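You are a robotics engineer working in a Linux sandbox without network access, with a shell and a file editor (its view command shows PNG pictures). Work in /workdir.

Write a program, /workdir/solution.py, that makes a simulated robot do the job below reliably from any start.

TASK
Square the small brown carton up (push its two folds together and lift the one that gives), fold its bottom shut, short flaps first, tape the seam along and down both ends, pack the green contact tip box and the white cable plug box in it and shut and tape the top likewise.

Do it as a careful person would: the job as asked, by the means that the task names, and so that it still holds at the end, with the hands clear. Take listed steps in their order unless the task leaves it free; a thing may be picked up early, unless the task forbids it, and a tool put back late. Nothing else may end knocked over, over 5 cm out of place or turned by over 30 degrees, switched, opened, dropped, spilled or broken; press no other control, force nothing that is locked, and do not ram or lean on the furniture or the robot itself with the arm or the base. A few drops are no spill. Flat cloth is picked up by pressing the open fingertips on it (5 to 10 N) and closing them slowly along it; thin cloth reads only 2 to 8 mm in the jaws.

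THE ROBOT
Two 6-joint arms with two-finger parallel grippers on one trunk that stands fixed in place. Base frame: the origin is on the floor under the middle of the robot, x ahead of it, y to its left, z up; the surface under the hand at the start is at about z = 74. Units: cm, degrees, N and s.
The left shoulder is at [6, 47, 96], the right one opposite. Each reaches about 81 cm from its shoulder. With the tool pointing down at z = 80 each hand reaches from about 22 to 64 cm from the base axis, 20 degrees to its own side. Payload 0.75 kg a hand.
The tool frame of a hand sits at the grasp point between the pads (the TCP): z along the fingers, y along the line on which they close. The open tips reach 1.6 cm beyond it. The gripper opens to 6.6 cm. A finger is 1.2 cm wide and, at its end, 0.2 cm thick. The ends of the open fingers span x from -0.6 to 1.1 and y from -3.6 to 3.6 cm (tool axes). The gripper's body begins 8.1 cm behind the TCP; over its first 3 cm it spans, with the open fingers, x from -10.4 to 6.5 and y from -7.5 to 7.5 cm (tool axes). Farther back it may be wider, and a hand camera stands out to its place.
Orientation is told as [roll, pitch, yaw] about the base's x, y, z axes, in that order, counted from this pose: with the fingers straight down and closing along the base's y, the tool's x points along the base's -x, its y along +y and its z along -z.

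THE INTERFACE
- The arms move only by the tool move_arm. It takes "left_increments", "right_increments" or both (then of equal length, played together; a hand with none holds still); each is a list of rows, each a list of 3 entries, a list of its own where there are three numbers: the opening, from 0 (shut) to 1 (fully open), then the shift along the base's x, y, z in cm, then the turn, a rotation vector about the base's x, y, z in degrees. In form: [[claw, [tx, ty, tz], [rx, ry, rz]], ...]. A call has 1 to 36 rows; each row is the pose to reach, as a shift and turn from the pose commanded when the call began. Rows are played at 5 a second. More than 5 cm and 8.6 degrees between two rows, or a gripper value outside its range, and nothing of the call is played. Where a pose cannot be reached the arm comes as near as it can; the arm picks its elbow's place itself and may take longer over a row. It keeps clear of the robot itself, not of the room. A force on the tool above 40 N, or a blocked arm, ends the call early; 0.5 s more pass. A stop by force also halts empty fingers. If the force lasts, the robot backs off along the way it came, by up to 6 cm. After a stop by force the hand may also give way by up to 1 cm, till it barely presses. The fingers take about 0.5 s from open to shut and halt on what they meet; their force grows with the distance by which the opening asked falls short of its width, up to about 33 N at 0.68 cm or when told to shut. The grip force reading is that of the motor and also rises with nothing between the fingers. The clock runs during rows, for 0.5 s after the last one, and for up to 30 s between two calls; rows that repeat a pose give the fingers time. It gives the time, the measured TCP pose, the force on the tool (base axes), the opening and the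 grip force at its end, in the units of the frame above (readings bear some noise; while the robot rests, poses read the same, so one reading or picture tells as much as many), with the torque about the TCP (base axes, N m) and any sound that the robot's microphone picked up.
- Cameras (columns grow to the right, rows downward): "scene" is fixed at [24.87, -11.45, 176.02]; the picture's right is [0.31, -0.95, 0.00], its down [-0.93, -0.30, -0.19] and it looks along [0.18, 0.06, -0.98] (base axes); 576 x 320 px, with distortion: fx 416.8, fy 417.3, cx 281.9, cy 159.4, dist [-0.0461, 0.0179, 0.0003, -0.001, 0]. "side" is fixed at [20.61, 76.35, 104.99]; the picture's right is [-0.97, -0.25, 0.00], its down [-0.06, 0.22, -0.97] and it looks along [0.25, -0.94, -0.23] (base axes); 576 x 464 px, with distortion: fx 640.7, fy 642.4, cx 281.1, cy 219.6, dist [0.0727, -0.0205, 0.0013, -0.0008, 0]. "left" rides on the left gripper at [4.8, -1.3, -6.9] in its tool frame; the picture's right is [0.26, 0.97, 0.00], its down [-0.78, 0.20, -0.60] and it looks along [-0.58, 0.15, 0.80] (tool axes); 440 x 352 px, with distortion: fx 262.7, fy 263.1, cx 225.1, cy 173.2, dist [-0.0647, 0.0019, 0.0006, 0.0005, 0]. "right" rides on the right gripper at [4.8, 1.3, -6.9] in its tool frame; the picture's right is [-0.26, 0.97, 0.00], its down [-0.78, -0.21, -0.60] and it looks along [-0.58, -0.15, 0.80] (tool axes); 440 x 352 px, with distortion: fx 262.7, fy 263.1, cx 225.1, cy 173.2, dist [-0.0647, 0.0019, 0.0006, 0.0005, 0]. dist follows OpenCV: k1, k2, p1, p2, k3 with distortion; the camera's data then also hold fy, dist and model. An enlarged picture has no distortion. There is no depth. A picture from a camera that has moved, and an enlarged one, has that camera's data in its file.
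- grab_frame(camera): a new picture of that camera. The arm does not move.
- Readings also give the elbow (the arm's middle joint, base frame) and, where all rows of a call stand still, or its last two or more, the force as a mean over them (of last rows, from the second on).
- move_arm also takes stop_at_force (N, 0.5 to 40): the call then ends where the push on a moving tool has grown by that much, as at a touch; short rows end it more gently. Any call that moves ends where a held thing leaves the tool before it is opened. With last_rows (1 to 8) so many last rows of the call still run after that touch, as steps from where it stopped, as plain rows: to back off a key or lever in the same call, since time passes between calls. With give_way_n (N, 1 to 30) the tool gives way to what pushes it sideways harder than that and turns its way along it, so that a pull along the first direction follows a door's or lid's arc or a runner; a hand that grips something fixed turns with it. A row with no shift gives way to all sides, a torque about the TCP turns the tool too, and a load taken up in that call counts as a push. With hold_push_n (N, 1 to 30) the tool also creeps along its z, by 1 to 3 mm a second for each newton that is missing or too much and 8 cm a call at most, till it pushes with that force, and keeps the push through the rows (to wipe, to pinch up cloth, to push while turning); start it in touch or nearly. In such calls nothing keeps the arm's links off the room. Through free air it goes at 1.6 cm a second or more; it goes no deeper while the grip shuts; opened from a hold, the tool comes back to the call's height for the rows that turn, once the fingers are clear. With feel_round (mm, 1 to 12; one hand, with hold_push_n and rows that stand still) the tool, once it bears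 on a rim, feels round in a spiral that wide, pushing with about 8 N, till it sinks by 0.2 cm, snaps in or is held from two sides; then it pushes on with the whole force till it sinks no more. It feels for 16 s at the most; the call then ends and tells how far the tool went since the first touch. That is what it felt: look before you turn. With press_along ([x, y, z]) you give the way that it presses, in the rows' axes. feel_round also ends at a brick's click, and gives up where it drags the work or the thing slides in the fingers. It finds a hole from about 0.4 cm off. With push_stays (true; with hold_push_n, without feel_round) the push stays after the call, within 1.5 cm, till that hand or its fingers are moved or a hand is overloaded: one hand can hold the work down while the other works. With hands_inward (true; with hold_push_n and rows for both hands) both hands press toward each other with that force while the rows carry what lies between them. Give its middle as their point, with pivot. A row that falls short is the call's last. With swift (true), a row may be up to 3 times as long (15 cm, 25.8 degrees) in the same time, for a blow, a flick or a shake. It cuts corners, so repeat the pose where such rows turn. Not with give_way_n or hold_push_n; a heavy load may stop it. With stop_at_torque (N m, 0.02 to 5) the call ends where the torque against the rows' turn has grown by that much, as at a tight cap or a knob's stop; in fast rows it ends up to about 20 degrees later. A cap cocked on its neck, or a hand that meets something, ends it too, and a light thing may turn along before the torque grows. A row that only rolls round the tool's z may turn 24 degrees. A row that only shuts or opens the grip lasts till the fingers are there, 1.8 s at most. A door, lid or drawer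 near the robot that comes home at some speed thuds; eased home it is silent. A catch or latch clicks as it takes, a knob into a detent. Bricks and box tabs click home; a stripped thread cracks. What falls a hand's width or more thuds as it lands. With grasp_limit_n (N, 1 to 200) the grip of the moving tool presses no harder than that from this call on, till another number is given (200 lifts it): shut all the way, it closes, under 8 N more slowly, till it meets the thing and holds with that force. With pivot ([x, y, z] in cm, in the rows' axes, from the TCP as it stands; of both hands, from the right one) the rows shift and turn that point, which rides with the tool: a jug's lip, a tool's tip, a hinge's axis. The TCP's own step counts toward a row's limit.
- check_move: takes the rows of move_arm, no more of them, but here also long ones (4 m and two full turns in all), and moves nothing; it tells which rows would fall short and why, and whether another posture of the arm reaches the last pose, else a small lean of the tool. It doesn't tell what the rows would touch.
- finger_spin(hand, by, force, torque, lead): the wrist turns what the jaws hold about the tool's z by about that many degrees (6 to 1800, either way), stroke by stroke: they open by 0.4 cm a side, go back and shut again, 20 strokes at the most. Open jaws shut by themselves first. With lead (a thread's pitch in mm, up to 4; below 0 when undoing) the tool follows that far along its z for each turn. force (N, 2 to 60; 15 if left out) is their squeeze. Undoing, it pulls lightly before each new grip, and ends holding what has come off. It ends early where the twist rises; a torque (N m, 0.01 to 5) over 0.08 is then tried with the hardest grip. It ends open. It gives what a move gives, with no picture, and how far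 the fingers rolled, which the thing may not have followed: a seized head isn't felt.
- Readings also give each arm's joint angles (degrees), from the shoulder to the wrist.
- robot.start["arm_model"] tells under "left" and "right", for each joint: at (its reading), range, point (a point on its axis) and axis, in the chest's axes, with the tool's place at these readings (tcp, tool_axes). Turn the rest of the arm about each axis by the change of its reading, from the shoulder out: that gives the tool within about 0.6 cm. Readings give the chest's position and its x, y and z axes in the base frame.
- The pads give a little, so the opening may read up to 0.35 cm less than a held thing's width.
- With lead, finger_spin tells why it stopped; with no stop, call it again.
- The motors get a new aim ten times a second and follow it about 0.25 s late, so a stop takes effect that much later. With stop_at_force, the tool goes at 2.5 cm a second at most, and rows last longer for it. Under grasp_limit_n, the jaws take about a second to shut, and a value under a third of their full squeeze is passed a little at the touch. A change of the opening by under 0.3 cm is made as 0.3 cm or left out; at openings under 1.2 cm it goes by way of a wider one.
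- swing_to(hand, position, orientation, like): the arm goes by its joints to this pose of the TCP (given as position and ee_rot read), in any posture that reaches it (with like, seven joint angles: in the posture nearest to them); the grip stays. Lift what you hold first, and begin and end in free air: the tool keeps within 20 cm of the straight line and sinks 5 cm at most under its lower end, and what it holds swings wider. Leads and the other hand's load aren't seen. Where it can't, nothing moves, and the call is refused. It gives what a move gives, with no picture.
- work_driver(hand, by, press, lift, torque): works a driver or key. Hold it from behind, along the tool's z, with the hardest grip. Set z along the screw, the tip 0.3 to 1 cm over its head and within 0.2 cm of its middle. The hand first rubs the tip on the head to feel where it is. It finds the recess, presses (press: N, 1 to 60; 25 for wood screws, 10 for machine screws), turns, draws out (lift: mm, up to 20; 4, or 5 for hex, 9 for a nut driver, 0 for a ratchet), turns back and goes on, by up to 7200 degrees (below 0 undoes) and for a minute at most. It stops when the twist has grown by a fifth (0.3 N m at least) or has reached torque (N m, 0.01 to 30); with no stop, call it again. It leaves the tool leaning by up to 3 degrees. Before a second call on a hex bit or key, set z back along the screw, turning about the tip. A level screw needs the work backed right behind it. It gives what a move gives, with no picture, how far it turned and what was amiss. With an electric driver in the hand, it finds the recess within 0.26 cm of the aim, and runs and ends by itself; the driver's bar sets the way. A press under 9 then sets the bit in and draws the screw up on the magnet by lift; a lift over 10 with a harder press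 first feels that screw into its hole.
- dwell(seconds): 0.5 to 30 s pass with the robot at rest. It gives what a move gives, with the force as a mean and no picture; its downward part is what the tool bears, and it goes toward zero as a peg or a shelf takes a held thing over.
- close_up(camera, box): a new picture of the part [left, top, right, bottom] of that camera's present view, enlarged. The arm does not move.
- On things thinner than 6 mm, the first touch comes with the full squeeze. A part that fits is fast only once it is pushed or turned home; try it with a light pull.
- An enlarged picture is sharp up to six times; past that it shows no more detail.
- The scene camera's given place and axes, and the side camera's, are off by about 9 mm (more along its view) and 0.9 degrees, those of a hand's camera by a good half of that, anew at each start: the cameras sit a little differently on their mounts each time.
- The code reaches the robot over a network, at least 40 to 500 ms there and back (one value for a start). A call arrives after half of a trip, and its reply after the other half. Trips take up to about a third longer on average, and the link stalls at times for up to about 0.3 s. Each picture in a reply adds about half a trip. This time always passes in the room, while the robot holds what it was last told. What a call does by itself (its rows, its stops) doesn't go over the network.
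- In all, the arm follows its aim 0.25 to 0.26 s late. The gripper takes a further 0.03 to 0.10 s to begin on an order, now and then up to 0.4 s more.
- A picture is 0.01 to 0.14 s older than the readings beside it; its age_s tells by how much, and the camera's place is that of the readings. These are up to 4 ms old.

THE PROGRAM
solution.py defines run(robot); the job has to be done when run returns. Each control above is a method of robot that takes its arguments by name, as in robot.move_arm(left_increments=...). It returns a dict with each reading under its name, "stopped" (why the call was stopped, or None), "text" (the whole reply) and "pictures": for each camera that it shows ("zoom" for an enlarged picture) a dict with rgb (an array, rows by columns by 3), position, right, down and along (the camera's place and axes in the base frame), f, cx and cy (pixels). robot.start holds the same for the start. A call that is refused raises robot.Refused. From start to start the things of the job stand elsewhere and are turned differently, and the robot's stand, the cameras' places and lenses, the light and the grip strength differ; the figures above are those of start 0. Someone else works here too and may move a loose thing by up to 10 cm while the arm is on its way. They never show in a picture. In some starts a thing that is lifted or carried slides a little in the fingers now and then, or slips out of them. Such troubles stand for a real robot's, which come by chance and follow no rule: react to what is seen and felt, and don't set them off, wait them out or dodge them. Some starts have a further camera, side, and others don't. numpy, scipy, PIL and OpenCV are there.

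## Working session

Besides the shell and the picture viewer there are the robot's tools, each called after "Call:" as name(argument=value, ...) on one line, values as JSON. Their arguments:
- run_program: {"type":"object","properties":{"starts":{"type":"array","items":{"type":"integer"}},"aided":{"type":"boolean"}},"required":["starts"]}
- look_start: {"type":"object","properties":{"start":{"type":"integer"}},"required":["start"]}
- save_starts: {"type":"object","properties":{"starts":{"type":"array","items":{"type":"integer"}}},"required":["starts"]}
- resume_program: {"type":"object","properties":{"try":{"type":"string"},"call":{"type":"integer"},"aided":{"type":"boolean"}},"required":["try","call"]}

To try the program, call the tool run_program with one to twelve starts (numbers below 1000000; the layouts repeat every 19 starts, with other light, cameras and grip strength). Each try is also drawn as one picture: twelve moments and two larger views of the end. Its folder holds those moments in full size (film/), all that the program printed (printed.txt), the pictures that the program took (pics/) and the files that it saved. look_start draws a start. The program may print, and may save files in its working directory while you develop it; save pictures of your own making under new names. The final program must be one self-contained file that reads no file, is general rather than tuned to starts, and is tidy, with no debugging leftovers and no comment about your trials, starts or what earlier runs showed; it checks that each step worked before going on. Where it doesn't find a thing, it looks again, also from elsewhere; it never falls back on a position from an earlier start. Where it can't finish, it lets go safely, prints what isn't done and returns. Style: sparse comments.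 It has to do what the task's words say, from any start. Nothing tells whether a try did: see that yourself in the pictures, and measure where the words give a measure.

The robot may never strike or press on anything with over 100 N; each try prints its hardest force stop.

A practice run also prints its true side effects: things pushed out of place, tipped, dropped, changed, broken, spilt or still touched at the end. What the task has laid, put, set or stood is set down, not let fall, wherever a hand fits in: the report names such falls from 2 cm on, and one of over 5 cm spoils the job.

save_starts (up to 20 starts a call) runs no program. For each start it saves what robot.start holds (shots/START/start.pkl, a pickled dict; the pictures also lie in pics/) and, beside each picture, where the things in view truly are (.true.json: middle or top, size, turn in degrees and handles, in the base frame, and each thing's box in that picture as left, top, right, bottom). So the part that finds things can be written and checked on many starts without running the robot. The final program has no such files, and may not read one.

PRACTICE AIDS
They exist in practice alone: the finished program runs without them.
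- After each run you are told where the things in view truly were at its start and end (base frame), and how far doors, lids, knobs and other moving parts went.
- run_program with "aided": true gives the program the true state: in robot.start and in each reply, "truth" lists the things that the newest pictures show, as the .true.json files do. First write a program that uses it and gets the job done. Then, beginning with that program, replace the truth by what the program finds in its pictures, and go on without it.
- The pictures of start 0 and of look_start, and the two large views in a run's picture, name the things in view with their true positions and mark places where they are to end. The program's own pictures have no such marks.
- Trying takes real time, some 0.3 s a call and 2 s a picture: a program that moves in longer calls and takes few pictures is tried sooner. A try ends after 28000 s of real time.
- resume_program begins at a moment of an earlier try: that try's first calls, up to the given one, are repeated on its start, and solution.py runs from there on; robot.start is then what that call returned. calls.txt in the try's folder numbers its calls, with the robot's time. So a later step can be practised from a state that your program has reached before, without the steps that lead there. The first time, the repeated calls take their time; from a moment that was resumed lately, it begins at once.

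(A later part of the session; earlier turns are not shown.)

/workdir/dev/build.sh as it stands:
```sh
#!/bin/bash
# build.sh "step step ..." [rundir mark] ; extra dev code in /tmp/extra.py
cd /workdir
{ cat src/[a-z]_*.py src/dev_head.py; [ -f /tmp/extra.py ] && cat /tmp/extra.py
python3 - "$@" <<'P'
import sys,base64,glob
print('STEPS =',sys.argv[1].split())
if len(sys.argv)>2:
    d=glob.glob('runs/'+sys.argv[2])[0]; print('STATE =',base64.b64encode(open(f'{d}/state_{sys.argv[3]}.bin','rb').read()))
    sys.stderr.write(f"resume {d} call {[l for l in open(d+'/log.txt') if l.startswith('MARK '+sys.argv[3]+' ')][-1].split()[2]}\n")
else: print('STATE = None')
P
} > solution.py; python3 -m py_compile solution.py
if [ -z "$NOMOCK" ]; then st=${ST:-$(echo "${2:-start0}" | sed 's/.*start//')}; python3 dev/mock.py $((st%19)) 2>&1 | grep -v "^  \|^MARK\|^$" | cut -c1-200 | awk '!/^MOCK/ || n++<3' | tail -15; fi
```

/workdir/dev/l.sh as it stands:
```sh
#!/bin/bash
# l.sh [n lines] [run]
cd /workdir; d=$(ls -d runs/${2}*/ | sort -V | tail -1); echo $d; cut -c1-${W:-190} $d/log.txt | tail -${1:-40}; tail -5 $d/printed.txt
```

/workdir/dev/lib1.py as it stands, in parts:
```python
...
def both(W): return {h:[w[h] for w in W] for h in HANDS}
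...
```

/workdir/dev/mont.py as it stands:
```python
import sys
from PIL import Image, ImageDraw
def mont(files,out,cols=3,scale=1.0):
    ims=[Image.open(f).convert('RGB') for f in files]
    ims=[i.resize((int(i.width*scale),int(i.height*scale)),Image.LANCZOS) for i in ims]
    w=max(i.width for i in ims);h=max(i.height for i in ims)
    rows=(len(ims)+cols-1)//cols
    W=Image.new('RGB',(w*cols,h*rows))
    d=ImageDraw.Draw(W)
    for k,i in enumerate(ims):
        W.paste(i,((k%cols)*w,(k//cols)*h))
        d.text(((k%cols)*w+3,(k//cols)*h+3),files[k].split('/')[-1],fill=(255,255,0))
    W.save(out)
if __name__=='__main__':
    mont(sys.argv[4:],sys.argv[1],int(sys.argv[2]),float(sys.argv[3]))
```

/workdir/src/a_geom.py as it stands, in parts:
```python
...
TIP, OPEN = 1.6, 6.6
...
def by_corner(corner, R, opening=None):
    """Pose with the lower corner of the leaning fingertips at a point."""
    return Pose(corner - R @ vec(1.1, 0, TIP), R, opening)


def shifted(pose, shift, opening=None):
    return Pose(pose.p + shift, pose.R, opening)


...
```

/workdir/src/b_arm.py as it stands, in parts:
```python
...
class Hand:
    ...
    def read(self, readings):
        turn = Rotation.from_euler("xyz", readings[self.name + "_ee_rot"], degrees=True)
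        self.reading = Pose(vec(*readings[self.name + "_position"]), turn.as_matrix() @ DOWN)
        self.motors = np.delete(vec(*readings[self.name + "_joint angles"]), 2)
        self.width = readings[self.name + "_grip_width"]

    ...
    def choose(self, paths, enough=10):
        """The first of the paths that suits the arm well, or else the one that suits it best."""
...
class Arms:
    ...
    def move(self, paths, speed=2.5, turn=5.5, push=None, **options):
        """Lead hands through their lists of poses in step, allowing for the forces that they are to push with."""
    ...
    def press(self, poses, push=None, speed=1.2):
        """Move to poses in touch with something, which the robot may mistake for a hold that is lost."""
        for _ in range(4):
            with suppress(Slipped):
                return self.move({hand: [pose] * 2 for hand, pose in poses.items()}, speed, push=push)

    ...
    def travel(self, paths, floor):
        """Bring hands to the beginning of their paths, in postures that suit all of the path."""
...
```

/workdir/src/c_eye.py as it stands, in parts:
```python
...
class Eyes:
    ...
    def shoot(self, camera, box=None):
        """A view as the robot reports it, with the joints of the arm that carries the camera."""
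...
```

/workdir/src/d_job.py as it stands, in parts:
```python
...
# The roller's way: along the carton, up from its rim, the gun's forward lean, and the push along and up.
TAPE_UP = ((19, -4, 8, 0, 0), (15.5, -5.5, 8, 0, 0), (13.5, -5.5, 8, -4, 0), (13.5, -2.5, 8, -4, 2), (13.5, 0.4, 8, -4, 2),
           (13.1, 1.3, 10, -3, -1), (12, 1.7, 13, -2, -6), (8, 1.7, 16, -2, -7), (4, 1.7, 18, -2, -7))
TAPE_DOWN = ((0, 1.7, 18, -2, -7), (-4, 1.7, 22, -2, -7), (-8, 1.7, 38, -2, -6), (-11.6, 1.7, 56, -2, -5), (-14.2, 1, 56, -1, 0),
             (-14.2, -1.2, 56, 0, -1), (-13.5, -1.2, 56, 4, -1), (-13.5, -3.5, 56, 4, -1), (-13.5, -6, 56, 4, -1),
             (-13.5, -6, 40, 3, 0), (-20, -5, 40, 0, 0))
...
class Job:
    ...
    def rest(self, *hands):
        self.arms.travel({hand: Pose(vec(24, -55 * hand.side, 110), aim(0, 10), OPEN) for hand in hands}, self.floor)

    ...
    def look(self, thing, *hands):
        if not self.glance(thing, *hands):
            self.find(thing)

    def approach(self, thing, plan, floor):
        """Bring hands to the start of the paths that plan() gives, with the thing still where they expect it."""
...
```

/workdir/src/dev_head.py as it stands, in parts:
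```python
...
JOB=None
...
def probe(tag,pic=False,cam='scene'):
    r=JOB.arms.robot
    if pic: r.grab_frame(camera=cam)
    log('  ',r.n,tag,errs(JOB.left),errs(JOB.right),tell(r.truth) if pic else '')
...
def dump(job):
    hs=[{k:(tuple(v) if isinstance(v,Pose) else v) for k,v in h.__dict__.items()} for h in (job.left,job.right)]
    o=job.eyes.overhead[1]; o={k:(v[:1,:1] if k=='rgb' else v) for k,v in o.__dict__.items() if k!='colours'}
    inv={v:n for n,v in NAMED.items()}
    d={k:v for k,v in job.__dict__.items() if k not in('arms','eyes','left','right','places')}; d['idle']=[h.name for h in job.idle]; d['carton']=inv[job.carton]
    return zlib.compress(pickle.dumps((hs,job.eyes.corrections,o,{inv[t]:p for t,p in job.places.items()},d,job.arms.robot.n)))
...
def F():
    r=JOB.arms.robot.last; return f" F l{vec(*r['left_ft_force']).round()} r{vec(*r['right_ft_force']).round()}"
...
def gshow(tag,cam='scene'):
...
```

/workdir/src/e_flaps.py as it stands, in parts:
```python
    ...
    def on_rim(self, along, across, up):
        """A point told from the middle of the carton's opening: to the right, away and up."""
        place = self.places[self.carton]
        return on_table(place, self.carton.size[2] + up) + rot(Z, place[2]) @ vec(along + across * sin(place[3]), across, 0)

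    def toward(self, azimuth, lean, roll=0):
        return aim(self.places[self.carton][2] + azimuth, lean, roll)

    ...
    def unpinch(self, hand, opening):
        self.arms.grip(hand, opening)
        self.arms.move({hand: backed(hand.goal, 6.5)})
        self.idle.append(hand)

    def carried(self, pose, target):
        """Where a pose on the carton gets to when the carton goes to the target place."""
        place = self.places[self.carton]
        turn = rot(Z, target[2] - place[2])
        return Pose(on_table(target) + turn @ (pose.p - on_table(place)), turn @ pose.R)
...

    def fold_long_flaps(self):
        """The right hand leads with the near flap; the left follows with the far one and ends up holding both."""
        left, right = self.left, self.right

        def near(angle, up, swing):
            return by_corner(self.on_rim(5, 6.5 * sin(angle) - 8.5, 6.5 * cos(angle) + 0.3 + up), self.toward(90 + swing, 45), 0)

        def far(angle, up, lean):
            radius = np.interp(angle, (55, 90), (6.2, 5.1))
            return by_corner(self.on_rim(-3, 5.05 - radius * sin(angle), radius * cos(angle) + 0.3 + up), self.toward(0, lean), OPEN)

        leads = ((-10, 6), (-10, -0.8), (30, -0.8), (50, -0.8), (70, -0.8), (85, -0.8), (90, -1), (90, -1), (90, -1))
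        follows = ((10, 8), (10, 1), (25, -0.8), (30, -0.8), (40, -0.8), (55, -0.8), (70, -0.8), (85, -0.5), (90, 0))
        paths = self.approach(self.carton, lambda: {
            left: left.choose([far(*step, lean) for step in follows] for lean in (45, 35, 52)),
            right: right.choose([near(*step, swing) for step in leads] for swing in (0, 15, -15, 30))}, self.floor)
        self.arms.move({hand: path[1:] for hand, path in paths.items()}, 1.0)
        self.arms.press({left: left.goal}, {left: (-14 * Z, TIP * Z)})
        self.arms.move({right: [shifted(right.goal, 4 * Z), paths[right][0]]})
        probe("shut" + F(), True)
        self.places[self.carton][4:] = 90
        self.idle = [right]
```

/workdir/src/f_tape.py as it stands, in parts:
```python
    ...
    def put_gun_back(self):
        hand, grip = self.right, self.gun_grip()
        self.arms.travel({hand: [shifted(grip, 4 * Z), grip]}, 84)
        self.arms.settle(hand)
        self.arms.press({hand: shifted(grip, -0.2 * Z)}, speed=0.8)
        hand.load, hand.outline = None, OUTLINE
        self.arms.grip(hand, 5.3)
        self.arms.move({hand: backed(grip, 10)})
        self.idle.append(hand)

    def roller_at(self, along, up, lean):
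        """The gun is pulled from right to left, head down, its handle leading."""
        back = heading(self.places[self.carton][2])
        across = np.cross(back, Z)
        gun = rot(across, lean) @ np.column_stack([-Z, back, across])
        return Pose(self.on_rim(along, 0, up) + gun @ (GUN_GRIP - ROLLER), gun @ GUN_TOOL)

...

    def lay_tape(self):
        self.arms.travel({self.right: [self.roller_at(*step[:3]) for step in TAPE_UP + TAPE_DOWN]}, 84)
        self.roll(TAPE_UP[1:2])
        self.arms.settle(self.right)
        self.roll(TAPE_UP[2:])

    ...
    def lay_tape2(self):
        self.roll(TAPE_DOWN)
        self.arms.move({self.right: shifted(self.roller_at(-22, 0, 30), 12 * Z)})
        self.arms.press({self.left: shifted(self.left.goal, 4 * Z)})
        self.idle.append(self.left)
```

Call:
resume_program(try="064_start0", call=181, aided=true)

```text
start 0: the program ran to its end; ended at 515 s after 124 calls; force stops 0; side effects: sp gun is still touched; picture: runs/066_start0/film.png
truly, at the start (base frame, cm): small brown carton middle [46.1, -7.1, 74.2], turned -90.0 degrees; green contact tip box middle [40.8, 17.8, 75.7], turned 77.0 degrees; small brown carton inside top [41.7, -7.1, 82.8], turned -90.0 degrees; white cable plug box middle [56.5, 21.0, 76.2], turned -20.0 degrees; small brown carton left bottom flap middle [37.1, -3.7, 74.9], turned to 0.0 degrees (shut 90.0, open 0.0); small brown carton left wall middle [46.1, -3.6, 74.9], turned to 2.0 degrees (shut 90.0, open 0.0); small brown carton front bottom flap middle [36.8, -7.2, 74.2], turned to 0.0 degrees (shut 90.0, open 0.0); small brown carton back bottom flap middle [36.9, -24.2, 75.2], turned to 0.0 degrees (shut 90.0, open 0.0); small brown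 carton left top flap middle [55.1, -3.5, 74.9], turned to 0.0 degrees (shut 90.0, open 0.0); folded orange t-shirt middle [51.0, 46.6, 76.9], turned -89.0 degrees; folded orange t-shirt middle [51.6, 45.8, 74.9], turned -91.0 degrees; small brown carton back wall middle [46.3, -24.1, 75.2], turned to 178.0 degrees (shut 90.0, open 0.0); small brown carton front top flap middle [55.5, -7.1, 74.2], turned to 0.0 degrees (shut 90.0, open 0.0)
truly, at the end (base frame, cm): small brown carton middle [44.3, -8.6, 87.6], turned 141.0 degrees; green contact tip box middle [35.4, 23.9, 75.7], turned 77.0 degrees; small brown carton inside top [38.9, -15.4, 92.1], turned 141.0 degrees; white cable plug box middle [53.0, 21.6, 76.2], turned -14.0 degrees; red tape gun middle [31.1, -2.0, 107.3], turned -162.0 degrees; small brown carton front bottom flap middle [41.6, -11.9, 92.7], turned to 90.2 degrees (shut 90.0, open 0.0); small brown carton right bottom flap middle [32.5, -10.4, 92.3], turned to 89.9 degrees (shut 90.0, open 0.0); small brown carton right wall middle [29.2, -7.6, 87.6], turned to 88.6 degrees (shut 90.0, open 0.0); small brown carton back bottom flap middle [35.8, -18.5, 92.7], turned to 90.1 degrees (shut 90.0, open 0.0); small brown carton left bottom flap middle [44.9, -20.1, 92.3], turned to 89.9 degrees (shut 90.0, open 0.0); small brown carton front top flap middle [44.3, -8.5, 78.3], turned to -0.4 degrees (shut 90.0, open 0.0); small brown carton right top flap middle [29.2, -7.6, 78.7], turned to -0.0 degrees (shut 90.0, open 0.0); small brown carton back wall middle [33.1, -21.9, 87.6], turned to 91.4 degrees (shut 90.0, open 0.0); small brown carton left wall middle [48.2, -22.8, 87.6], turned to 88.6 degrees (shut 90.0, open 0.0); small brown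 carton back top flap middle [33.2, -21.8, 78.3], turned to 1.8 degrees (shut 90.0, open 0.0); small brown carton left top flap middle [48.2, -22.8, 78.7], turned to 0.0 degrees (shut 90.0, open 0.0)
truly, parts that move: small brown carton left bottom flap turns from 90 (shut) to 0 (open) degrees: 0 at the start, 0 to 118.5 on the way, 89.9 at the end; small brown carton left wall turns from 90 (shut) to 0 (open) degrees: 2 at the start, 2 to 92.2 on the way, 88.6 at the end; small brown carton front bottom flap turns from 90 (shut) to 0 (open) degrees: 0 at the start, -0.7 to 90.3 on the way, 90.2 at the end; small brown carton back bottom flap turns from 90 (shut) to 0 (open) degrees: 0 at the start, -1.2 to 90.3 on the way, 90.1 at the end; small brown carton left top flap turns from 90 (shut) to 0 (open) degrees: 0 at the start, 0 to 0 on the way, 0 at the end; small brown carton back wall turns from 90 (shut) to 0 (open) degrees: 178 at the start, 87.8 to 178 on the way, 91.4 at the end; small brown carton front top flap turns from 90 (shut) to 0 (open) degrees: 0 at the start, -1.3 to 4 on the way, -0.4 at the end; small brown carton right bottom flap turns from 90 (shut) to 0 (open) degrees: 60.2 at the start, 60.1 to 90 on the way, 89.9 at the end
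```

```bash
cd /workdir && W=190 dev/l.sh 90 | tail -n +9
```

```text
   209 twisted l[0.53 0.21 1.56] r[-0.09  0.08 -0.33] W89.8 backT:4 c:[44.4, -8.9, 87.7] y118.0 t90 frontB:5 leftB:62 rightB:60
   212 twisted l[-0.19 -0.41  1.62] r[-0.19  0.57  0.05] W92.1 c:[44.5, -8.9, 87.6] y118.0 t90 frontB:30 leftB:98 rightB:88
   215 twisted l[0.17 0.   1.06] r[ 0.19 -0.24 -0.19] W92.0 c:[45.3, -8.6, 87.8] y115.0 t90 frontB:60 frontT:4 leftB:87 rightB:89
  see 220 carto 1 None near [ 37. -12. -68.   3.  58.   0.  88.] 
  see 221 carto 2 [ 37.5 -12.7 -66.   -1.8  58.    0.   88. ] [ 0.  -0.4 -0. ]
   226 pinched 0.26 l[-0.29 -0.09  0.22] r[ 0.07 -0.   -0.18] W91.9 c:[44.9, -8.5, 87.6] y115.0 t90 frontB:63 leftB:87 rightB:89
   228 twisted l[-0.34 -0.27  0.95] r[ 0.27 -0.16 -0.2 ] W91.1 backB:61 c:[44.9, -8.7, 87.7] y116.0 t90 frontB:64 leftB:89 rightB:89
  see 233 carto 1 [ 37.3 -13.3 -65.3   0.6  35.3  35.   88. ] [ 0.  -0.3 -0.3]
  see 235 carto 1 [ 39.  -15.7 -48.3   0.5  35.   40.2  88. ] [-0.  -0.3 -0.3]
   238 let go l[-0.16 -0.22  0.  ] r[-0.28  0.12 -0.07] W89.9 backB:34 c:[45.4, -9.5, 87.6] y131.0 t90 frontB:34 leftB:86 rightB:86
MARK crease_flaps 238
  see 241 carto 2 None near [ 39. -16. -48.   1.  35.  40.  88.] 
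  see 242 carto 3 [ 38.8 -15.5 -48.9   0.3  33.7  40.2  88. ] [-0.1 -0.3  0.1]
   246 shut F l[-2.  4. 29.] r[ 0.  2. -3.] l[ 0.17  0.33 -0.32] r[ 0.17 -0.09  0.01] W88.7 backB:90 backT:3 c:[44.2, -8.7, 87.6] y141.0 t90 frontB:90 leftB:90 rightB:90
MARK fold_long_flaps 246
  see 249 tape  2 [ 49.2 -53.6   6.3] [-0.2 -0.7 -1.7]
  see 252 tape  1 [ 49.2 -53.3   7.7] [-0.1 -0.4 -0.3]
   255 gun l[ 0.1   0.12 -0.29] r[ 0.18  0.06 -0.18] W88.6 backB:90 backT:3 c:[44.2, -8.7, 87.6] y141.0 t90 frontB:90 leftB:90 rightB:90
MARK take_gun 256
   260 (15.5, -5.5, 8) roller [15.4 -2.2 -5.3] dev [-1.  1. -0.] e [ 0.   0.1 -0.5] w 2.17 c [ 38.6 -15.3 141. ]
   263 (13.5, -5.5, 8) roller [14.  -1.9 -4.9] dev [-1.  1.  0.] e [ 0.  -0.1 -0. ] w 2.17 c [ 38.6 -15.2 141. ]
   265 (13.5, -2.5, 8) roller [14.  -1.5 -1.2] dev [-1.  2.  0.] e [-0.   0.1  0.8] w 2.17 c [ 38.6 -15.2 141. ]
   267 (13.5, 0.4, 8) roller [12.6 -1.2  1.7] dev [-1.  2.  0.] e [-0.4  0.5  0.7] w 2.17 c [ 38.6 -15.2 141. ]
   269 (13.1, 1.3, 10) roller [12.4 -1.5  1.7] dev [-0.  1.  0.] e [-0.2  0.4 -0.1] w 2.17 c [ 38.6 -15.2 141. ]
   271 (12, 1.7, 13) roller [12.9 -2.   1.3] dev [-1.  2.  0.] e [ 0.2 -0.3 -1. ] w 2.17 c [ 38.6 -15.2 141. ]
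   273 (8, 1.7, 16) roller [10.  -1.3  1.7] dev [-1.  2.  6.] e [-0.1  0.  -0.8] w 2.38 c [ 38.6 -15.2 141. ]
  >> 274 heard: rip
   275 (4, 1.7, 18) roller [ 5.6 -0.6  1.8] dev [-2.  2.  6.] e [-0.   0.2 -0.8] w 2.35 c [ 38.6 -15.2 141. ]
MARK lay_tape 275
   280 anchor F l[ 2. -1. 28.] r[ 0. -0.  2.] l[ 0.18  0.11 -0.35] r[-0.01  0.27 -0.71] W88.6 backB:90 backT:2 c:[44.3, -8.6, 87.6] y141.0 t90 frontB:90 leftB:90 rightB:90
MARK anchor 280
  >> 281 heard: rip
   282 (0, 1.7, 18) roller [1.6 0.1 1.8] dev [-2.  2.  5.] e [ 0.   0.2 -0.8] w 2.32 c [ 38.7 -15.2 141. ]
  >> 283 heard: rip
   284 (-4, 1.7, 22) roller [-2.4  0.5  1.8] dev [-3.  2.  6.] e [-0.   0.2 -0.9] w 2.32 c [ 38.7 -15.2 141. ]
  >> 285 heard: rip
   286 (-8, 1.7, 38) roller [-7.3  1.4  1.8] dev [-1.  3.  4.] e [-0.2  0.1 -0.9] w 2.26 c [ 38.7 -15.2 141. ]
   288 (-11.6, 1.7, 56) roller [-11.4   2.2   1.8] dev [-1.  4.  2.] e [-0.4  0.  -0.6] w 2.23 c [ 38.7 -15.2 141. ]
   290 (-14.2, 1, 56) roller [-14.5   3.    1.2] dev [ 0.  4. -1.] e [-0.1 -0.2  0.3] w 2.17 c [ 38.7 -15.2 141. ]
   292 (-14.2, -1.2, 56) roller [-14.3   3.1  -1.2] dev [-0.  4. -0.] e [-0.1 -0.1 -0.2] w 2.17 c [ 38.7 -15.2 141. ]
   294 (-13.5, -1.2, 56) roller [-13.7   2.7  -2.2] dev [-0.  4. -1.] e [-0.1 -0.  -1.1] w 2.20 c [ 38.7 -15.2 141. ]
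   296 (-13.5, -3.5, 56) roller [-13.8   2.8  -4. ] dev [ 0.  4. -1.] e [ 0.1 -0.3 -0.4] w 2.20 c [ 38.7 -15.2 141. ]
  >> 297 heard: snap
   298 (-13.5, -6, 56) roller [-13.7   2.9  -6.4] dev [ 0.  4. -1.] e [ 0.1 -0.2 -0.3] w 2.20 c [ 38.7 -15.2 141. ]
   300 (-13.5, -6, 40) roller [-14.2   2.8  -6.1] dev [-0.  3. -1.] e [-0.4  0.1 -0.2] w 2.20 c [ 38.7 -15.2 141. ]
   302 (-20, -5, 40) roller [-20.1   3.8  -4.5] dev [-0.  3. -1.] e [ 0.  -0.3  0.3] w 2.20 c [ 38.7 -15.2 141. ]
MARK lay_tape2 304
  >> 305 stopped in row 13 (right hand): the arm was blocked; the commanded pose is now the measured one
FAILED the arm was stopped: stopped in row 13 (right hand): the arm was blocked; the commanded pose is now the measured one
```

```bash
cd /workdir && ls runs/066_start0/pics/*.png | xargs -n1 basename | tr '\n' ' '; python3 dev/mont.py m1.png 2 1 $(ls runs/066_start0/pics/*_right.png | tail -1) $(ls runs/066_start0/pics/*_scene.png | tail -1) $(ls runs/066_start0/pics/*_scene.png | tail -11 | head -1) runs/066_start0/film/11*
```

```text
225_scene.png 226_zoom.png 230_left.png 231_zoom.png 237_scene.png 242_scene.png 244_scene.png 246_scene.png 251_scene.png 254_scene.png 257_scene.png 262_left.png 263_zoom.png 268_scene.png 270_scene.png 275_zoom.png 277_zoom.png 280_scene.png 282_left.png 283_right.png 284_zoom.png 288_scene.png 290_scene.png 291_zoom.png 294_right.png 297_scene.png 302_scene.png 305_scene.png 307_scene.png 309_scene.png 311_scene.png 313_scene.png 315_scene.png 317_scene.png 322_scene.png 324_scene.png 326_scene.png 328_scene.png 330_scene.png 332_scene.png 334_scene.png 336_scene.png 338_scene.png 340_scene.png 342_scene.png 344_scene.png 
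```

View /workdir/m1.png

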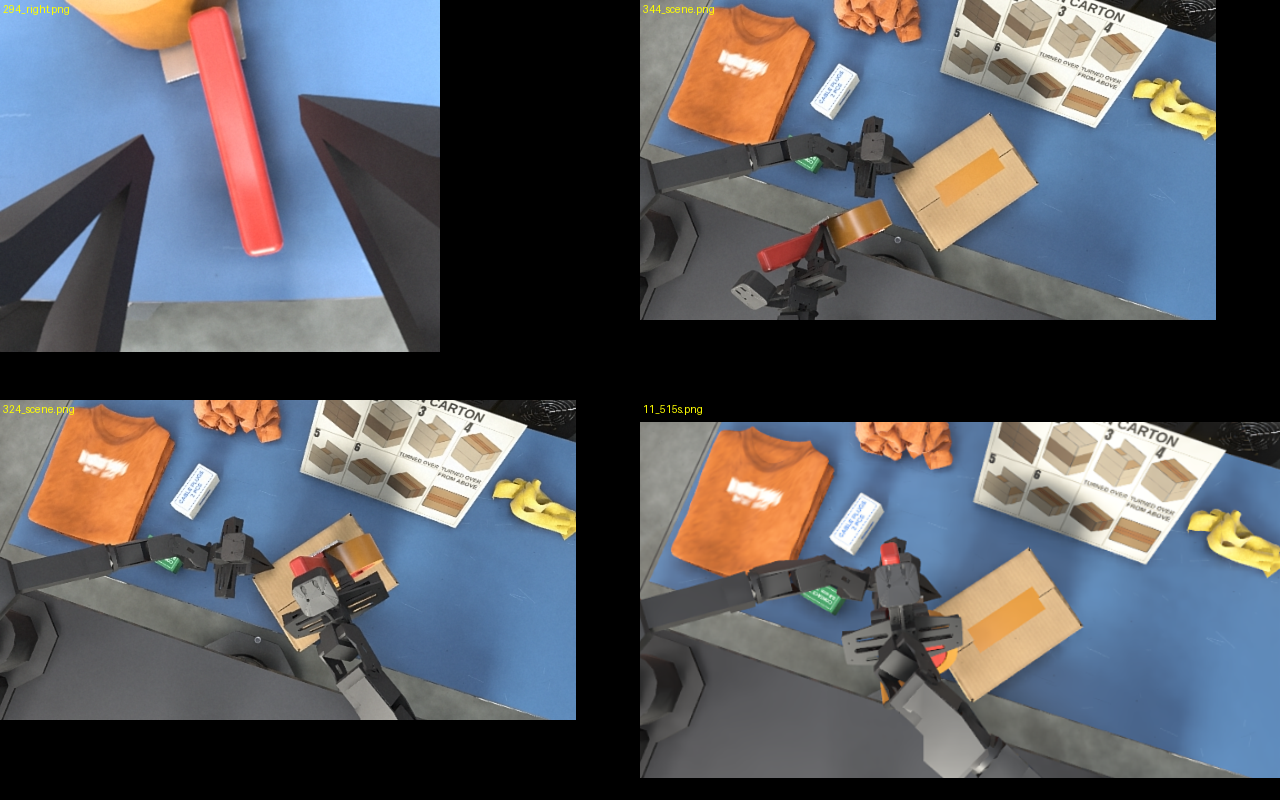

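```bash
cd /workdir && python3 - <<'P'
p='src/e_flaps.py'; s=open(p).read()
old=s[s.index("    def fold_long_flaps"):]
s=s.replace(old,'''    def fold_long_flaps(self):
        """The right hand folds the near flap; the left follows with the far one and ends up holding both."""
        left, right = self.left, self.right

        def near(across, up, swing):
            return by_corner(self.on_rim(4.5, across, up), self.toward(90 + swing, 45), 0)

        def far(across, up, lean):
            return by_corner(self.on_rim(-3, across - OPEN / 2, up), self.toward(0, lean), OPEN)

        leads = ((-5.2, 11), (-5.2, 6), (-5, 3.5), (-3.8, 1.3), (-3.4, 0.3), (-3.4, 0.3))
        follows = ((5.2, 11), (5.2, 6), (5, 3.5), (3.7, 1.3), (3.3, 0.3), (3.3, 0.3))
        paths = self.approach(self.carton, lambda: {
            left: left.choose([far(*step, lean) for step in follows] for lean in (45, 35, 52)),
            right: right.choose([near(*step, swing) for step in leads] for swing in (0, 15, -15, 30))}, self.floor)
        for hand in (right, left):
            self.arms.move({hand: paths[hand][1:]}, 1.0, push={hand: (-9 * Z, TIP * Z)})
            probe("down" + F(), True)
        self.arms.move({right: [shifted(right.goal, 4 * Z), paths[right][0]]})
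        probe("shut" + F(), True)
        self.places[self.carton][4:] = 90
        self.idle = [right]
''')
open(p,'w').write(s)
p='src/d_job.py'; s=open(p).read()
old=s[s.index("TAPE_UP ="):s.index("TAPE_DOWN =")]
s=s.replace(old,'''TAPE_UP = ((19, -4, 8, 0, 0), (15.5, -5.5, 8, 0, 0), (13.5, -5.5, 8, -4, 0), (13.5, -3, 8, -4, 1), (13.5, -0.5, 8, -4, 1),
           (13.9, 2.6, 10, 0, 1), (11, 2.6, 14, -1, 0), (10.8, 1.7, 15, -1, -6), (7.5, 1.7, 17, -2, -6), (4, 1.7, 18, -2, -6))
''')
open(p,'w').write(s)
p='src/f_tape.py'; s=open(p).read()
s=s.replace("    def lay_tape(self):\n","    def lay_tape(self):\n        self.look(self.carton)\n")
s=s.replace("""        self.arms.move({self.right: shifted(self.roller_at(-22, 0, 30), 12 * Z)})
        self.arms.press({self.left: shifted(self.left.goal, 4 * Z)})
        self.idle.append(self.left)
""","""        self.arms.press({self.left: shifted(self.left.goal, 4 * Z)})
        self.idle.append(self.left)
        self.floor = self.on_rim(0, 0, 4)[2]
        self.rest(self.left)
""")
s=s.replace("[shifted(grip, 4 * Z), grip]}, 84)","[shifted(grip, 4 * Z), grip]}, self.floor)")
s=s.replace("        self.idle.append(hand)\n\n    def roller_at","        self.idle.append(hand)\n        self.rest(hand)\n        probe('taped', True, 'side')\n        probe('taped', True)\n\n    def roller_at")
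open(p,'w').write(s)
P
dev/build.sh "fold_long_flaps take_gun lay_tape anchor lay_tape2 put_gun_back" 066_start0 crease_flaps
```

```text
== 0 rows 569resume runs/066_start0 call 238
```

Call:
resume_program(try="066_start0", call=238, aided=true)

```text
start 0: the program ran to its end; ended at 552 s after 83 calls; force stops 0; side effects: none; picture: runs/067_start0/film.png
truly, at the start (base frame, cm): small brown carton middle [46.1, -7.1, 74.2], turned -90.0 degrees; green contact tip box middle [40.8, 17.8, 75.7], turned 77.0 degrees; small brown carton inside top [41.7, -7.1, 82.8], turned -90.0 degrees; white cable plug box middle [56.5, 21.0, 76.2], turned -20.0 degrees; small brown carton left bottom flap middle [37.1, -3.7, 74.9], turned to 0.0 degrees (shut 90.0, open 0.0); small brown carton left wall middle [46.1, -3.6, 74.9], turned to 2.0 degrees (shut 90.0, open 0.0); small brown carton front bottom flap middle [36.8, -7.2, 74.2], turned to 0.0 degrees (shut 90.0, open 0.0); small brown carton back bottom flap middle [36.9, -24.2, 75.2], turned to 0.0 degrees (shut 90.0, open 0.0); small brown carton left top flap middle [55.1, -3.5, 74.9], turned to 0.0 degrees (shut 90.0, open 0.0); folded orange t-shirt middle [51.0, 46.6, 76.9], turned -89.0 degrees; folded orange t-shirt middle [51.6, 45.8, 74.9], turned -91.0 degrees; small brown carton back wall middle [46.3, -24.1, 75.2], turned to 178.0 degrees (shut 90.0, open 0.0); small brown carton front top flap middle [55.5, -7.1, 74.2], turned to 0.0 degrees (shut 90.0, open 0.0)
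truly, at the end (base frame, cm): small brown carton middle [45.5, -9.4, 87.6], turned 131.0 degrees; green contact tip box middle [35.4, 23.9, 75.7], turned 77.0 degrees; small brown carton inside top [39.0, -15.1, 92.1], turned 131.0 degrees; white cable plug box middle [53.0, 21.6, 76.2], turned -14.0 degrees; red tape gun middle [46.6, -54.6, 76.9], turned 9.0 degrees; small brown carton back wall middle [32.5, -20.8, 87.6], turned to 90.2 degrees (shut 90.0, open 0.0); small brown carton back bottom flap middle [35.7, -18.0, 92.7], turned to 90.2 degrees (shut 90.0, open 0.0); small brown carton left bottom flap middle [44.2, -21.0, 92.3], turned to 90.0 degrees (shut 90.0, open 0.0); folded orange t-shirt middle [51.0, 46.6, 76.9], turned -89.0 degrees; small brown carton left wall middle [47.1, -24.2, 87.6], turned to 89.8 degrees (shut 90.0, open 0.0)
truly, parts that move: small brown carton left bottom flap turns from 90 (shut) to 0 (open) degrees: 0 at the start, 0 to 118.5 on the way, 90 at the end; small brown carton left wall turns from 90 (shut) to 0 (open) degrees: 2 at the start, 2 to 92.2 on the way, 89.8 at the end; small brown carton front bottom flap turns from 90 (shut) to 0 (open) degrees: 0 at the start, -0.7 to 90.3 on the way, 90.3 at the end; small brown carton back bottom flap turns from 90 (shut) to 0 (open) degrees: 0 at the start, -1.2 to 90.3 on the way, 90.2 at the end; small brown carton left top flap turns from 90 (shut) to 0 (open) degrees: 0 at the start, 0 to 0 on the way, 0 at the end; small brown carton back wall turns from 90 (shut) to 0 (open) degrees: 178 at the start, 87.8 to 178 on the way, 90.2 at the end; small brown carton front top flap turns from 90 (shut) to 0 (open) degrees: 0 at the start, -1.3 to 6.6 on the way, 1.4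 at the end; small brown carton right bottom flap turns from 90 (shut) to 0 (open) degrees: 60.2 at the start, 60.1 to 90 on the way, 90 at the end
```

```bash
cd /workdir && W=190 dev/l.sh 90
```

```text
runs/067_start0/
  see 241 carto 2 None near [ 39. -16. -48.   1.  35.  40.  88.] 
  see 242 carto 3 [ 38.8 -15.5 -48.9   0.1  33.8  59.1  88.7] [-0.1 -0.3  0.1]
   244 down F l[-4. 10. -3.] r[-4. -5. 18.] l[ 0.01  0.11 -0.12] r[-0.35 -0.19 -0.34] W89.9 backB:90 backT:-5 c:[46.1, -8.9, 87.6] y131.0 t90 frontB:34 frontT:6 leftB:90 rightB:90
   246 down F l[ 0. -2. 21.] r[-3. -3. 20.] l[-0.09 -0.13 -0.33] r[-0.27 -0.17 -0.33] W89.9 backB:90 backT:-5 c:[46.1, -8.9, 87.6] y131.0 t90 frontB:90 frontT:7 leftB:90 rightB:90
   248 shut F l[-1. -0. 23.] r[ 0.  1. -4.] l[-0.08 -0.18 -0.27] r[ 0.14 -0.16 -0.11] W89.9 backB:90 c:[45.7, -9.2, 87.6] y131.0 t90 frontB:90 frontT:3 leftB:90 rightB:90
MARK fold_long_flaps 248
  see 251 tape  2 [ 49.2 -53.6   6.3] [-0.2 -0.7 -1.7]
  see 254 tape  1 [ 48.8 -53.3   7.6] [-0.6 -0.5 -0.4]
   257 gun l[-0.21 -0.23 -0.33] r[ 0.04  0.1  -0.26] W89.9 backB:90 c:[45.7, -9.3, 87.6] y131.0 t90 frontB:90 frontT:3 leftB:90 rightB:90
MARK take_gun 258
  see 259 carto 1 [ 39.  -15.3 -48.7   0.5  90.   90.   90. ] [-0.1 -0.3  0.3]
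   263 (15.5, -5.5, 8) roller [15.5  1.4 -6.1] dev [-1.  5. -0.] e [ 0.1  0.  -0.4] w 2.17 c [ 39.1 -15.  131. ]
   266 (13.5, -5.5, 8) roller [13.9  1.3 -5.9] dev [-1.  5.  1.] e [-0.1 -0.1 -0.1] w 2.17 c [ 39. -15. 131.]
  >> 267 heard: rip
   268 (13.5, -3, 8) roller [13.8  1.4 -3. ] dev [-0.  4.  1.] e [-0.2  0.2  0.3] w 2.17 c [ 39. -15. 131.]
   270 (13.5, -0.5, 8) roller [13.8  1.6 -0.4] dev [-0.  5.  1.] e [-0.2  0.1  0.3] w 2.17 c [ 39. -15. 131.]
   272 (13.9, 2.6, 10) roller [14.1  1.6  2.9] dev [-1.  5.  1.] e [-0.2  0.1  0.6] w 2.17 c [ 39. -15. 131.]
   274 (11, 2.6, 14) roller [10.9  1.4  2.6] dev [-1.  5.  1.] e [-0.3  0.1  0.2] w 2.17 c [ 39. -15. 131.]
  >> 275 heard: snap, rip
   276 (10.8, 1.7, 15) roller [10.9  1.   1.8] dev [-1.  4.  1.] e [-0.4 -0.   0.3] w 2.17 c [ 39. -15. 131.]
  >> 277 heard: rip
   278 (7.5, 1.7, 17) roller [7.9 0.8 1.8] dev [-1.  4.  1.] e [-0.2 -0.1  0.2] w 2.17 c [ 39. -15. 131.]
  >> 279 heard: rip
   280 (4, 1.7, 18) roller [4.8 0.6 1.8] dev [-1.  3.  1.] e [-0.1  0.   0.2] w 2.17 c [ 39. -15. 131.]
MARK lay_tape 280
   285 anchor F l[ 1. -2. 28.] r[-0. -1.  6.] l[ 0.12  0.12 -0.33] r[-0.19  0.22  0.12] W89.8 backB:90 c:[45.5, -9.4, 87.6] y131.0 t90 frontB:90 leftB:90 rightB:90
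MARK anchor 285
  >> 286 heard: rip
   287 (0, 1.7, 18) roller [0.9 0.1 1.8] dev [-2.  1.  1.] e [-0.   0.1  0.1] w 2.17 c [ 38.9 -15.  131. ]
  >> 288 heard: rip
   289 (-4, 1.7, 22) roller [-3.1  0.   1.8] dev [-1.  1.  1.] e [-0.1  0.1 -0. ] w 2.17 c [ 38.9 -15.  131. ]
  >> 290 heard: rip, rip
   291 (-8, 1.7, 38) roller [-7.3 -0.1  1.7] dev [-1.  2.  1.] e [-0.2  0.  -0.2] w 2.20 c [ 38.9 -15.  131. ]
  >> 292 heard: rip
   293 (-11.6, 1.7, 56) roller [-11.2  -0.3   1.8] dev [-1.  2.  1.] e [-0.4  0.  -0.3] w 2.20 c [ 38.9 -15.  131. ]
   295 (-14.2, 1, 56) roller [-14.2  -0.3   1. ] dev [-1.  2. -0.] e [-0.3 -0.1  0.3] w 2.17 c [ 38.9 -15.  131. ]
   297 (-14.2, -1.2, 56) roller [-14.2  -0.3  -1.6] dev [-1.  2. -0.] e [-0.2 -0.1 -0.2] w 2.17 c [ 38.9 -15.  131. ]
   299 (-13.5, -1.2, 56) roller [-13.5  -0.5  -2.7] dev [ 0.  1. -2.] e [-0.1 -0.1 -1.2] w 2.20 c [ 38.9 -15.  131. ]
  >> 300 heard: rip
   301 (-13.5, -3.5, 56) roller [-13.5  -0.5  -4.3] dev [-1.  1. -2.] e [ 0.1 -0.3 -0.2] w 2.20 c [ 38.9 -15.  131. ]
   303 (-13.5, -6, 56) roller [-13.5  -0.4  -6.8] dev [-0.  2. -2.] e [ 0.1 -0.3 -0.3] w 2.20 c [ 38.9 -15.  131. ]
   305 (-13.5, -6, 40) roller [-14.3  -0.7  -6.6] dev [ 0.  1. -2.] e [-0.5  0.1 -0.2] w 2.20 c [ 38.9 -15.  131. ]
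   307 (-20, -5, 40) roller [-20.3  -0.8  -5.1] dev [-0.  1. -2.] e [-0.2 -0.3  0.3] w 2.20 c [ 38.9 -15.  131. ]
MARK lay_tape2 311
  >> 312 heard: snap
   320 taped l[-0.44 -0.29 -0.03] r[-0.08  0.08  0.27] W89.8 backB:90 c:[45.5, -9.4, 87.6] y131.0 t90 leftB:90
   321 taped l[-0.44 -0.29 -0.03] r[-0.08  0.08  0.27] W89.8 backB:90 c:[45.5, -9.4, 87.6] y131.0 t90 leftB:90
MARK put_gun_back 321
```

```bash
cd /workdir && python3 dev/mont.py m1.png 2 1 $(ls runs/067_start0/pics/*_side.png | tail -1) $(ls runs/067_start0/pics/*_scene.png | tail -1) $(ls runs/067_start0/pics/*_scene.png | tail -3 | head -1) $(ls runs/067_start0/pics/*_scene.png | tail -4 | head -1)
```

```text
(no output)
```

View /workdir/m1.png

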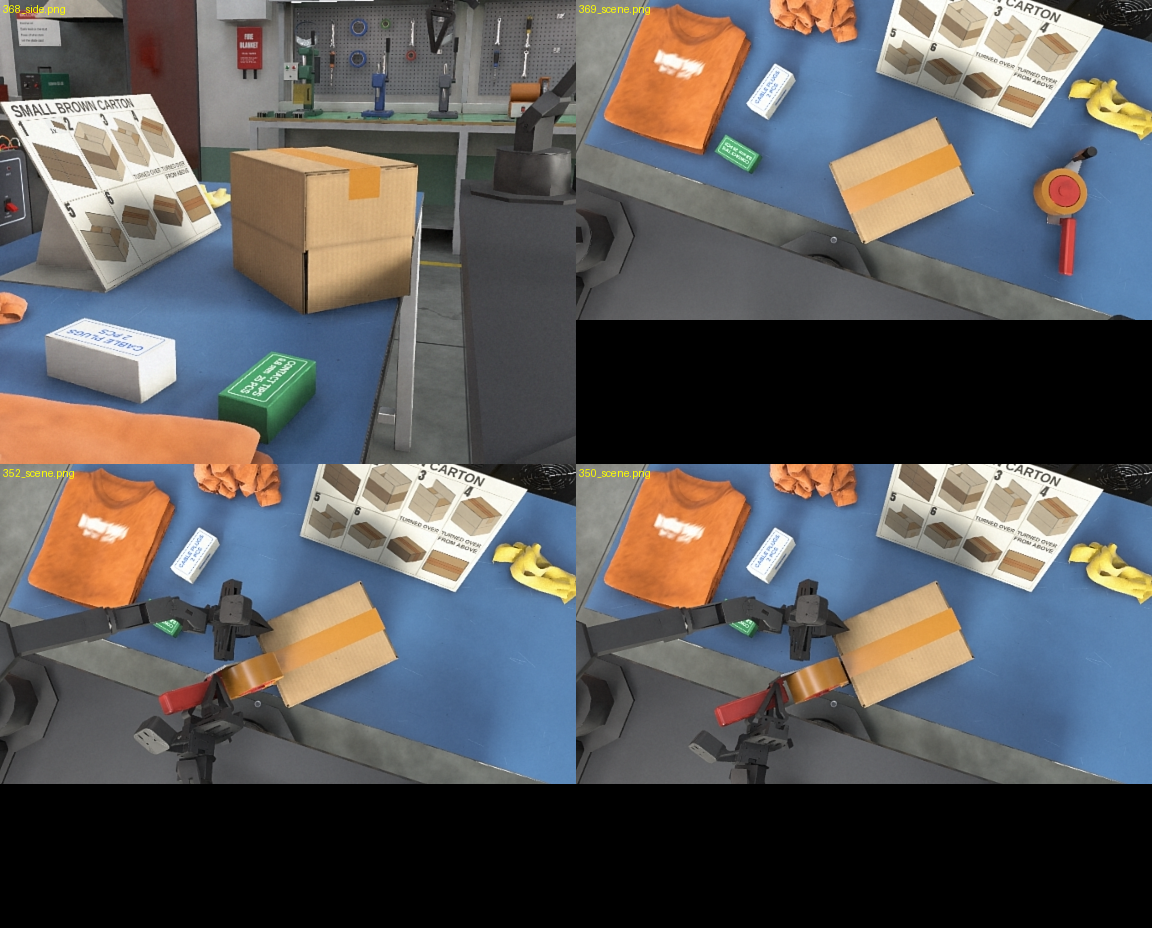

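```bash
cd /workdir
cat > /tmp/extra.py <<'P'
def exp():
    J=JOB; A=J.arms; h=J.right
    def shot(t):
        s=J.eyes.shoot('right'); gshow(t); pickle.dump(({k:v for k,v in s[1].__dict__.items() if k!='colours'},s[2],tuple(h.at),A.robot.truth,J.eyes.corrections),open(f'hand_{t}.pkl','wb'))
    shot('table')
    A.move({h:shifted(h.goal,5*Z)}); shot('lift')
    A.travel({h:[J.roller_at(*s[:3]) for s in TAPE_UP+TAPE_DOWN]},84); shot('vert')
P
dev/build.sh "exp()" 067_start0 take_gun
```

```text
FAILED Traceback (most recent call last):
KeyError: 'left_ft_force'
== 0 rows 0resume runs/067_start0 call 258
```

Call:
resume_program(try="067_start0", call=258, aided=true)

```text
start 0: the program ran to its end; ended at 448 s after 1 calls; force stops 0; side effects: sp carton back bottom is still touched; sp carton front bottom is still touched; sp gun is still touched; picture: runs/068_start0/film.png
truly, at the start (base frame, cm): small brown carton middle [46.1, -7.1, 74.2], turned -90.0 degrees; green contact tip box middle [40.8, 17.8, 75.7], turned 77.0 degrees; small brown carton inside top [41.7, -7.1, 82.8], turned -90.0 degrees; white cable plug box middle [56.5, 21.0, 76.2], turned -20.0 degrees; small brown carton left bottom flap middle [37.1, -3.7, 74.9], turned to 0.0 degrees (shut 90.0, open 0.0); small brown carton left wall middle [46.1, -3.6, 74.9], turned to 2.0 degrees (shut 90.0, open 0.0); small brown carton front bottom flap middle [36.8, -7.2, 74.2], turned to 0.0 degrees (shut 90.0, open 0.0); small brown carton back bottom flap middle [36.9, -24.2, 75.2], turned to 0.0 degrees (shut 90.0, open 0.0); small brown carton left top flap middle [55.1, -3.5, 74.9], turned to 0.0 degrees (shut 90.0, open 0.0); folded orange t-shirt middle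 [51.0, 46.6, 76.9], turned -89.0 degrees; folded orange t-shirt middle [51.6, 45.8, 74.9], turned -91.0 degrees; small brown carton back wall middle [46.3, -24.1, 75.2], turned to 178.0 degrees (shut 90.0, open 0.0); small brown carton front top flap middle [55.5, -7.1, 74.2], turned to 0.0 degrees (shut 90.0, open 0.0)
truly, at the end (base frame, cm): small brown carton middle [45.7, -9.3, 87.6], turned 131.0 degrees; green contact tip box middle [35.4, 23.9, 75.7], turned 77.0 degrees; small brown carton inside top [39.2, -15.0, 92.1], turned 131.0 degrees; white cable plug box middle [53.0, 21.6, 76.2], turned -14.0 degrees; small brown carton right bottom flap middle [33.9, -9.1, 92.3], turned to 90.0 degrees (shut 90.0, open 0.0); small brown carton back bottom flap middle [35.9, -17.9, 92.7], turned to 90.3 degrees (shut 90.0, open 0.0); small brown carton front bottom flap middle [42.4, -12.1, 92.7], turned to 90.3 degrees (shut 90.0, open 0.0); red tape gun middle [46.3, -54.3, 76.9], turned 8.0 degrees; small brown carton right wall middle [31.1, -5.9, 87.6], turned to 89.9 degrees (shut 90.0, open 0.0); small brown carton back wall middle [32.6, -20.7, 87.6], turned to 90.1 degrees (shut 90.0, open 0.0); small brown carton left bottom flap middle [44.4, -20.9, 92.3], turned to 90.0 degrees (shut 90.0, open 0.0); small brown carton left wall middle [47.2, -24.1, 87.6], turned to 89.9 degrees (shut 90.0, open 0.0); small brown carton right top flap middle [31.1, -5.9, 78.6], turned to -0.0 degrees (shut 90.0, open 0.0); small brown carton front top flap middle [45.5, -9.4, 78.3], turned to 2.6 degrees (shut 90.0, open 0.0); lens cloth middle [76.4, -61.6, 75.7], its own corners [[75.1, -51.6, 74.1], [80.9, -58.2, 74.1], [70.3, -71.4, 74.1], [73.0, -70.1, 76.9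]], 20% lying open; carton leaflet middle [75.2, -23.2, 87.3], turned -93.0 degrees
truly, parts that move: small brown carton left bottom flap turns from 90 (shut) to 0 (open) degrees: 0 at the start, 0 to 90 on the way, 90 at the end; small brown carton left wall turns from 90 (shut) to 0 (open) degrees: 2 at the start, 2 to 89.9 on the way, 89.9 at the end; small brown carton front bottom flap turns from 90 (shut) to 0 (open) degrees: 0 at the start, 0 to 90.3 on the way, 90.3 at the end; small brown carton back bottom flap turns from 90 (shut) to 0 (open) degrees: 0 at the start, 0 to 90.3 on the way, 90.3 at the end; small brown carton left top flap turns from 90 (shut) to 0 (open) degrees: 0 at the start, 0 to 0 on the way, 0 at the end; small brown carton back wall turns from 90 (shut) to 0 (open) degrees: 178 at the start, 90.1 to 178 on the way, 90.1 at the end; small brown carton front top flap turns from 90 (shut) to 0 (open) degrees: 0 at the start, 0 to 6.6 on the way, 2.6 at the end; small brown carton right bottom flap turns from 90 (shut) to 0 (open) degrees: 85.7 at the start, 85.7 to 90 on the way, 90 at the end
```

```bash
cd /workdir && W=190 dev/l.sh 90; python3 dev/mont.py m1.png 3 1 runs/068_start0/pics/*_right.png
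```

```text
runs/068_start0/
FAILED (f'hand_{t}.pkl','wb'))
                             ~~~~~^^^
  File "solution.py", line 1441, in gshow
    r=JOB.arms.robot; h=JOB.right; F_=F(); r.grab_frame(camera=cam); T=things(r.truth); g=T.get('red tape gun')
                                      ~^^
  File "solution.py", line 1434, in F
    r=JOB.arms.robot.last; return f" F l{vec(*r['left_ft_force']).round()} r{vec(*r['right_ft_force']).round()}"
                                              ~^^^^^^^^^^^^^^^^^
KeyError: 'left_ft_force'
```

View /workdir/m1.png

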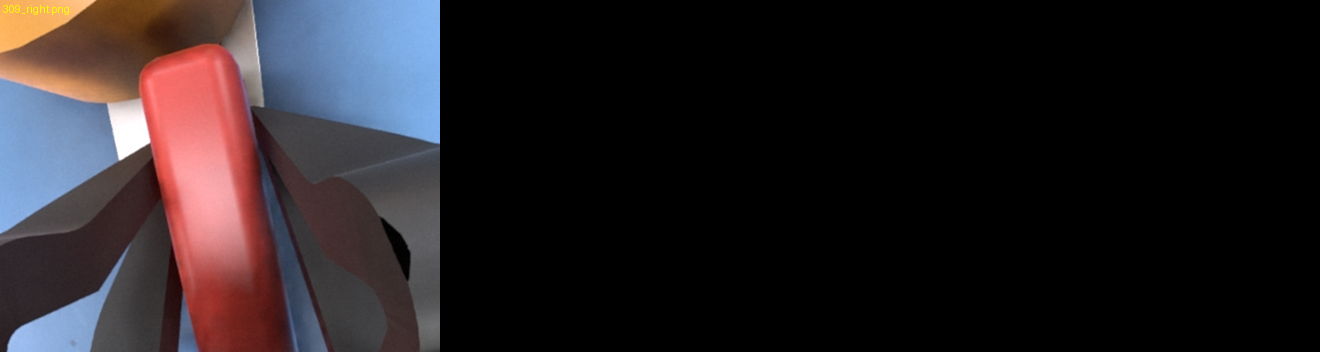

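```bash
cd /workdir && sed -i 's/r=JOB.arms.robot.last; return f" F/r=JOB.arms.robot.last or JOB.arms.robot.start; return f" F/' src/dev_head.py && cat >> /tmp/extra.py <<'P'
    A.move({h:J.roller_at(15.5,-5.5,8)}); shot('near')
    A.move({h:J.roller_at(15.5,4,8)}); A.move({h:J.roller_at(7,4,8)}); shot('over')
P
dev/build.sh "exp()" 067_start0 take_gun
```

```text
== 0 rows 61resume runs/067_start0 call 258
```

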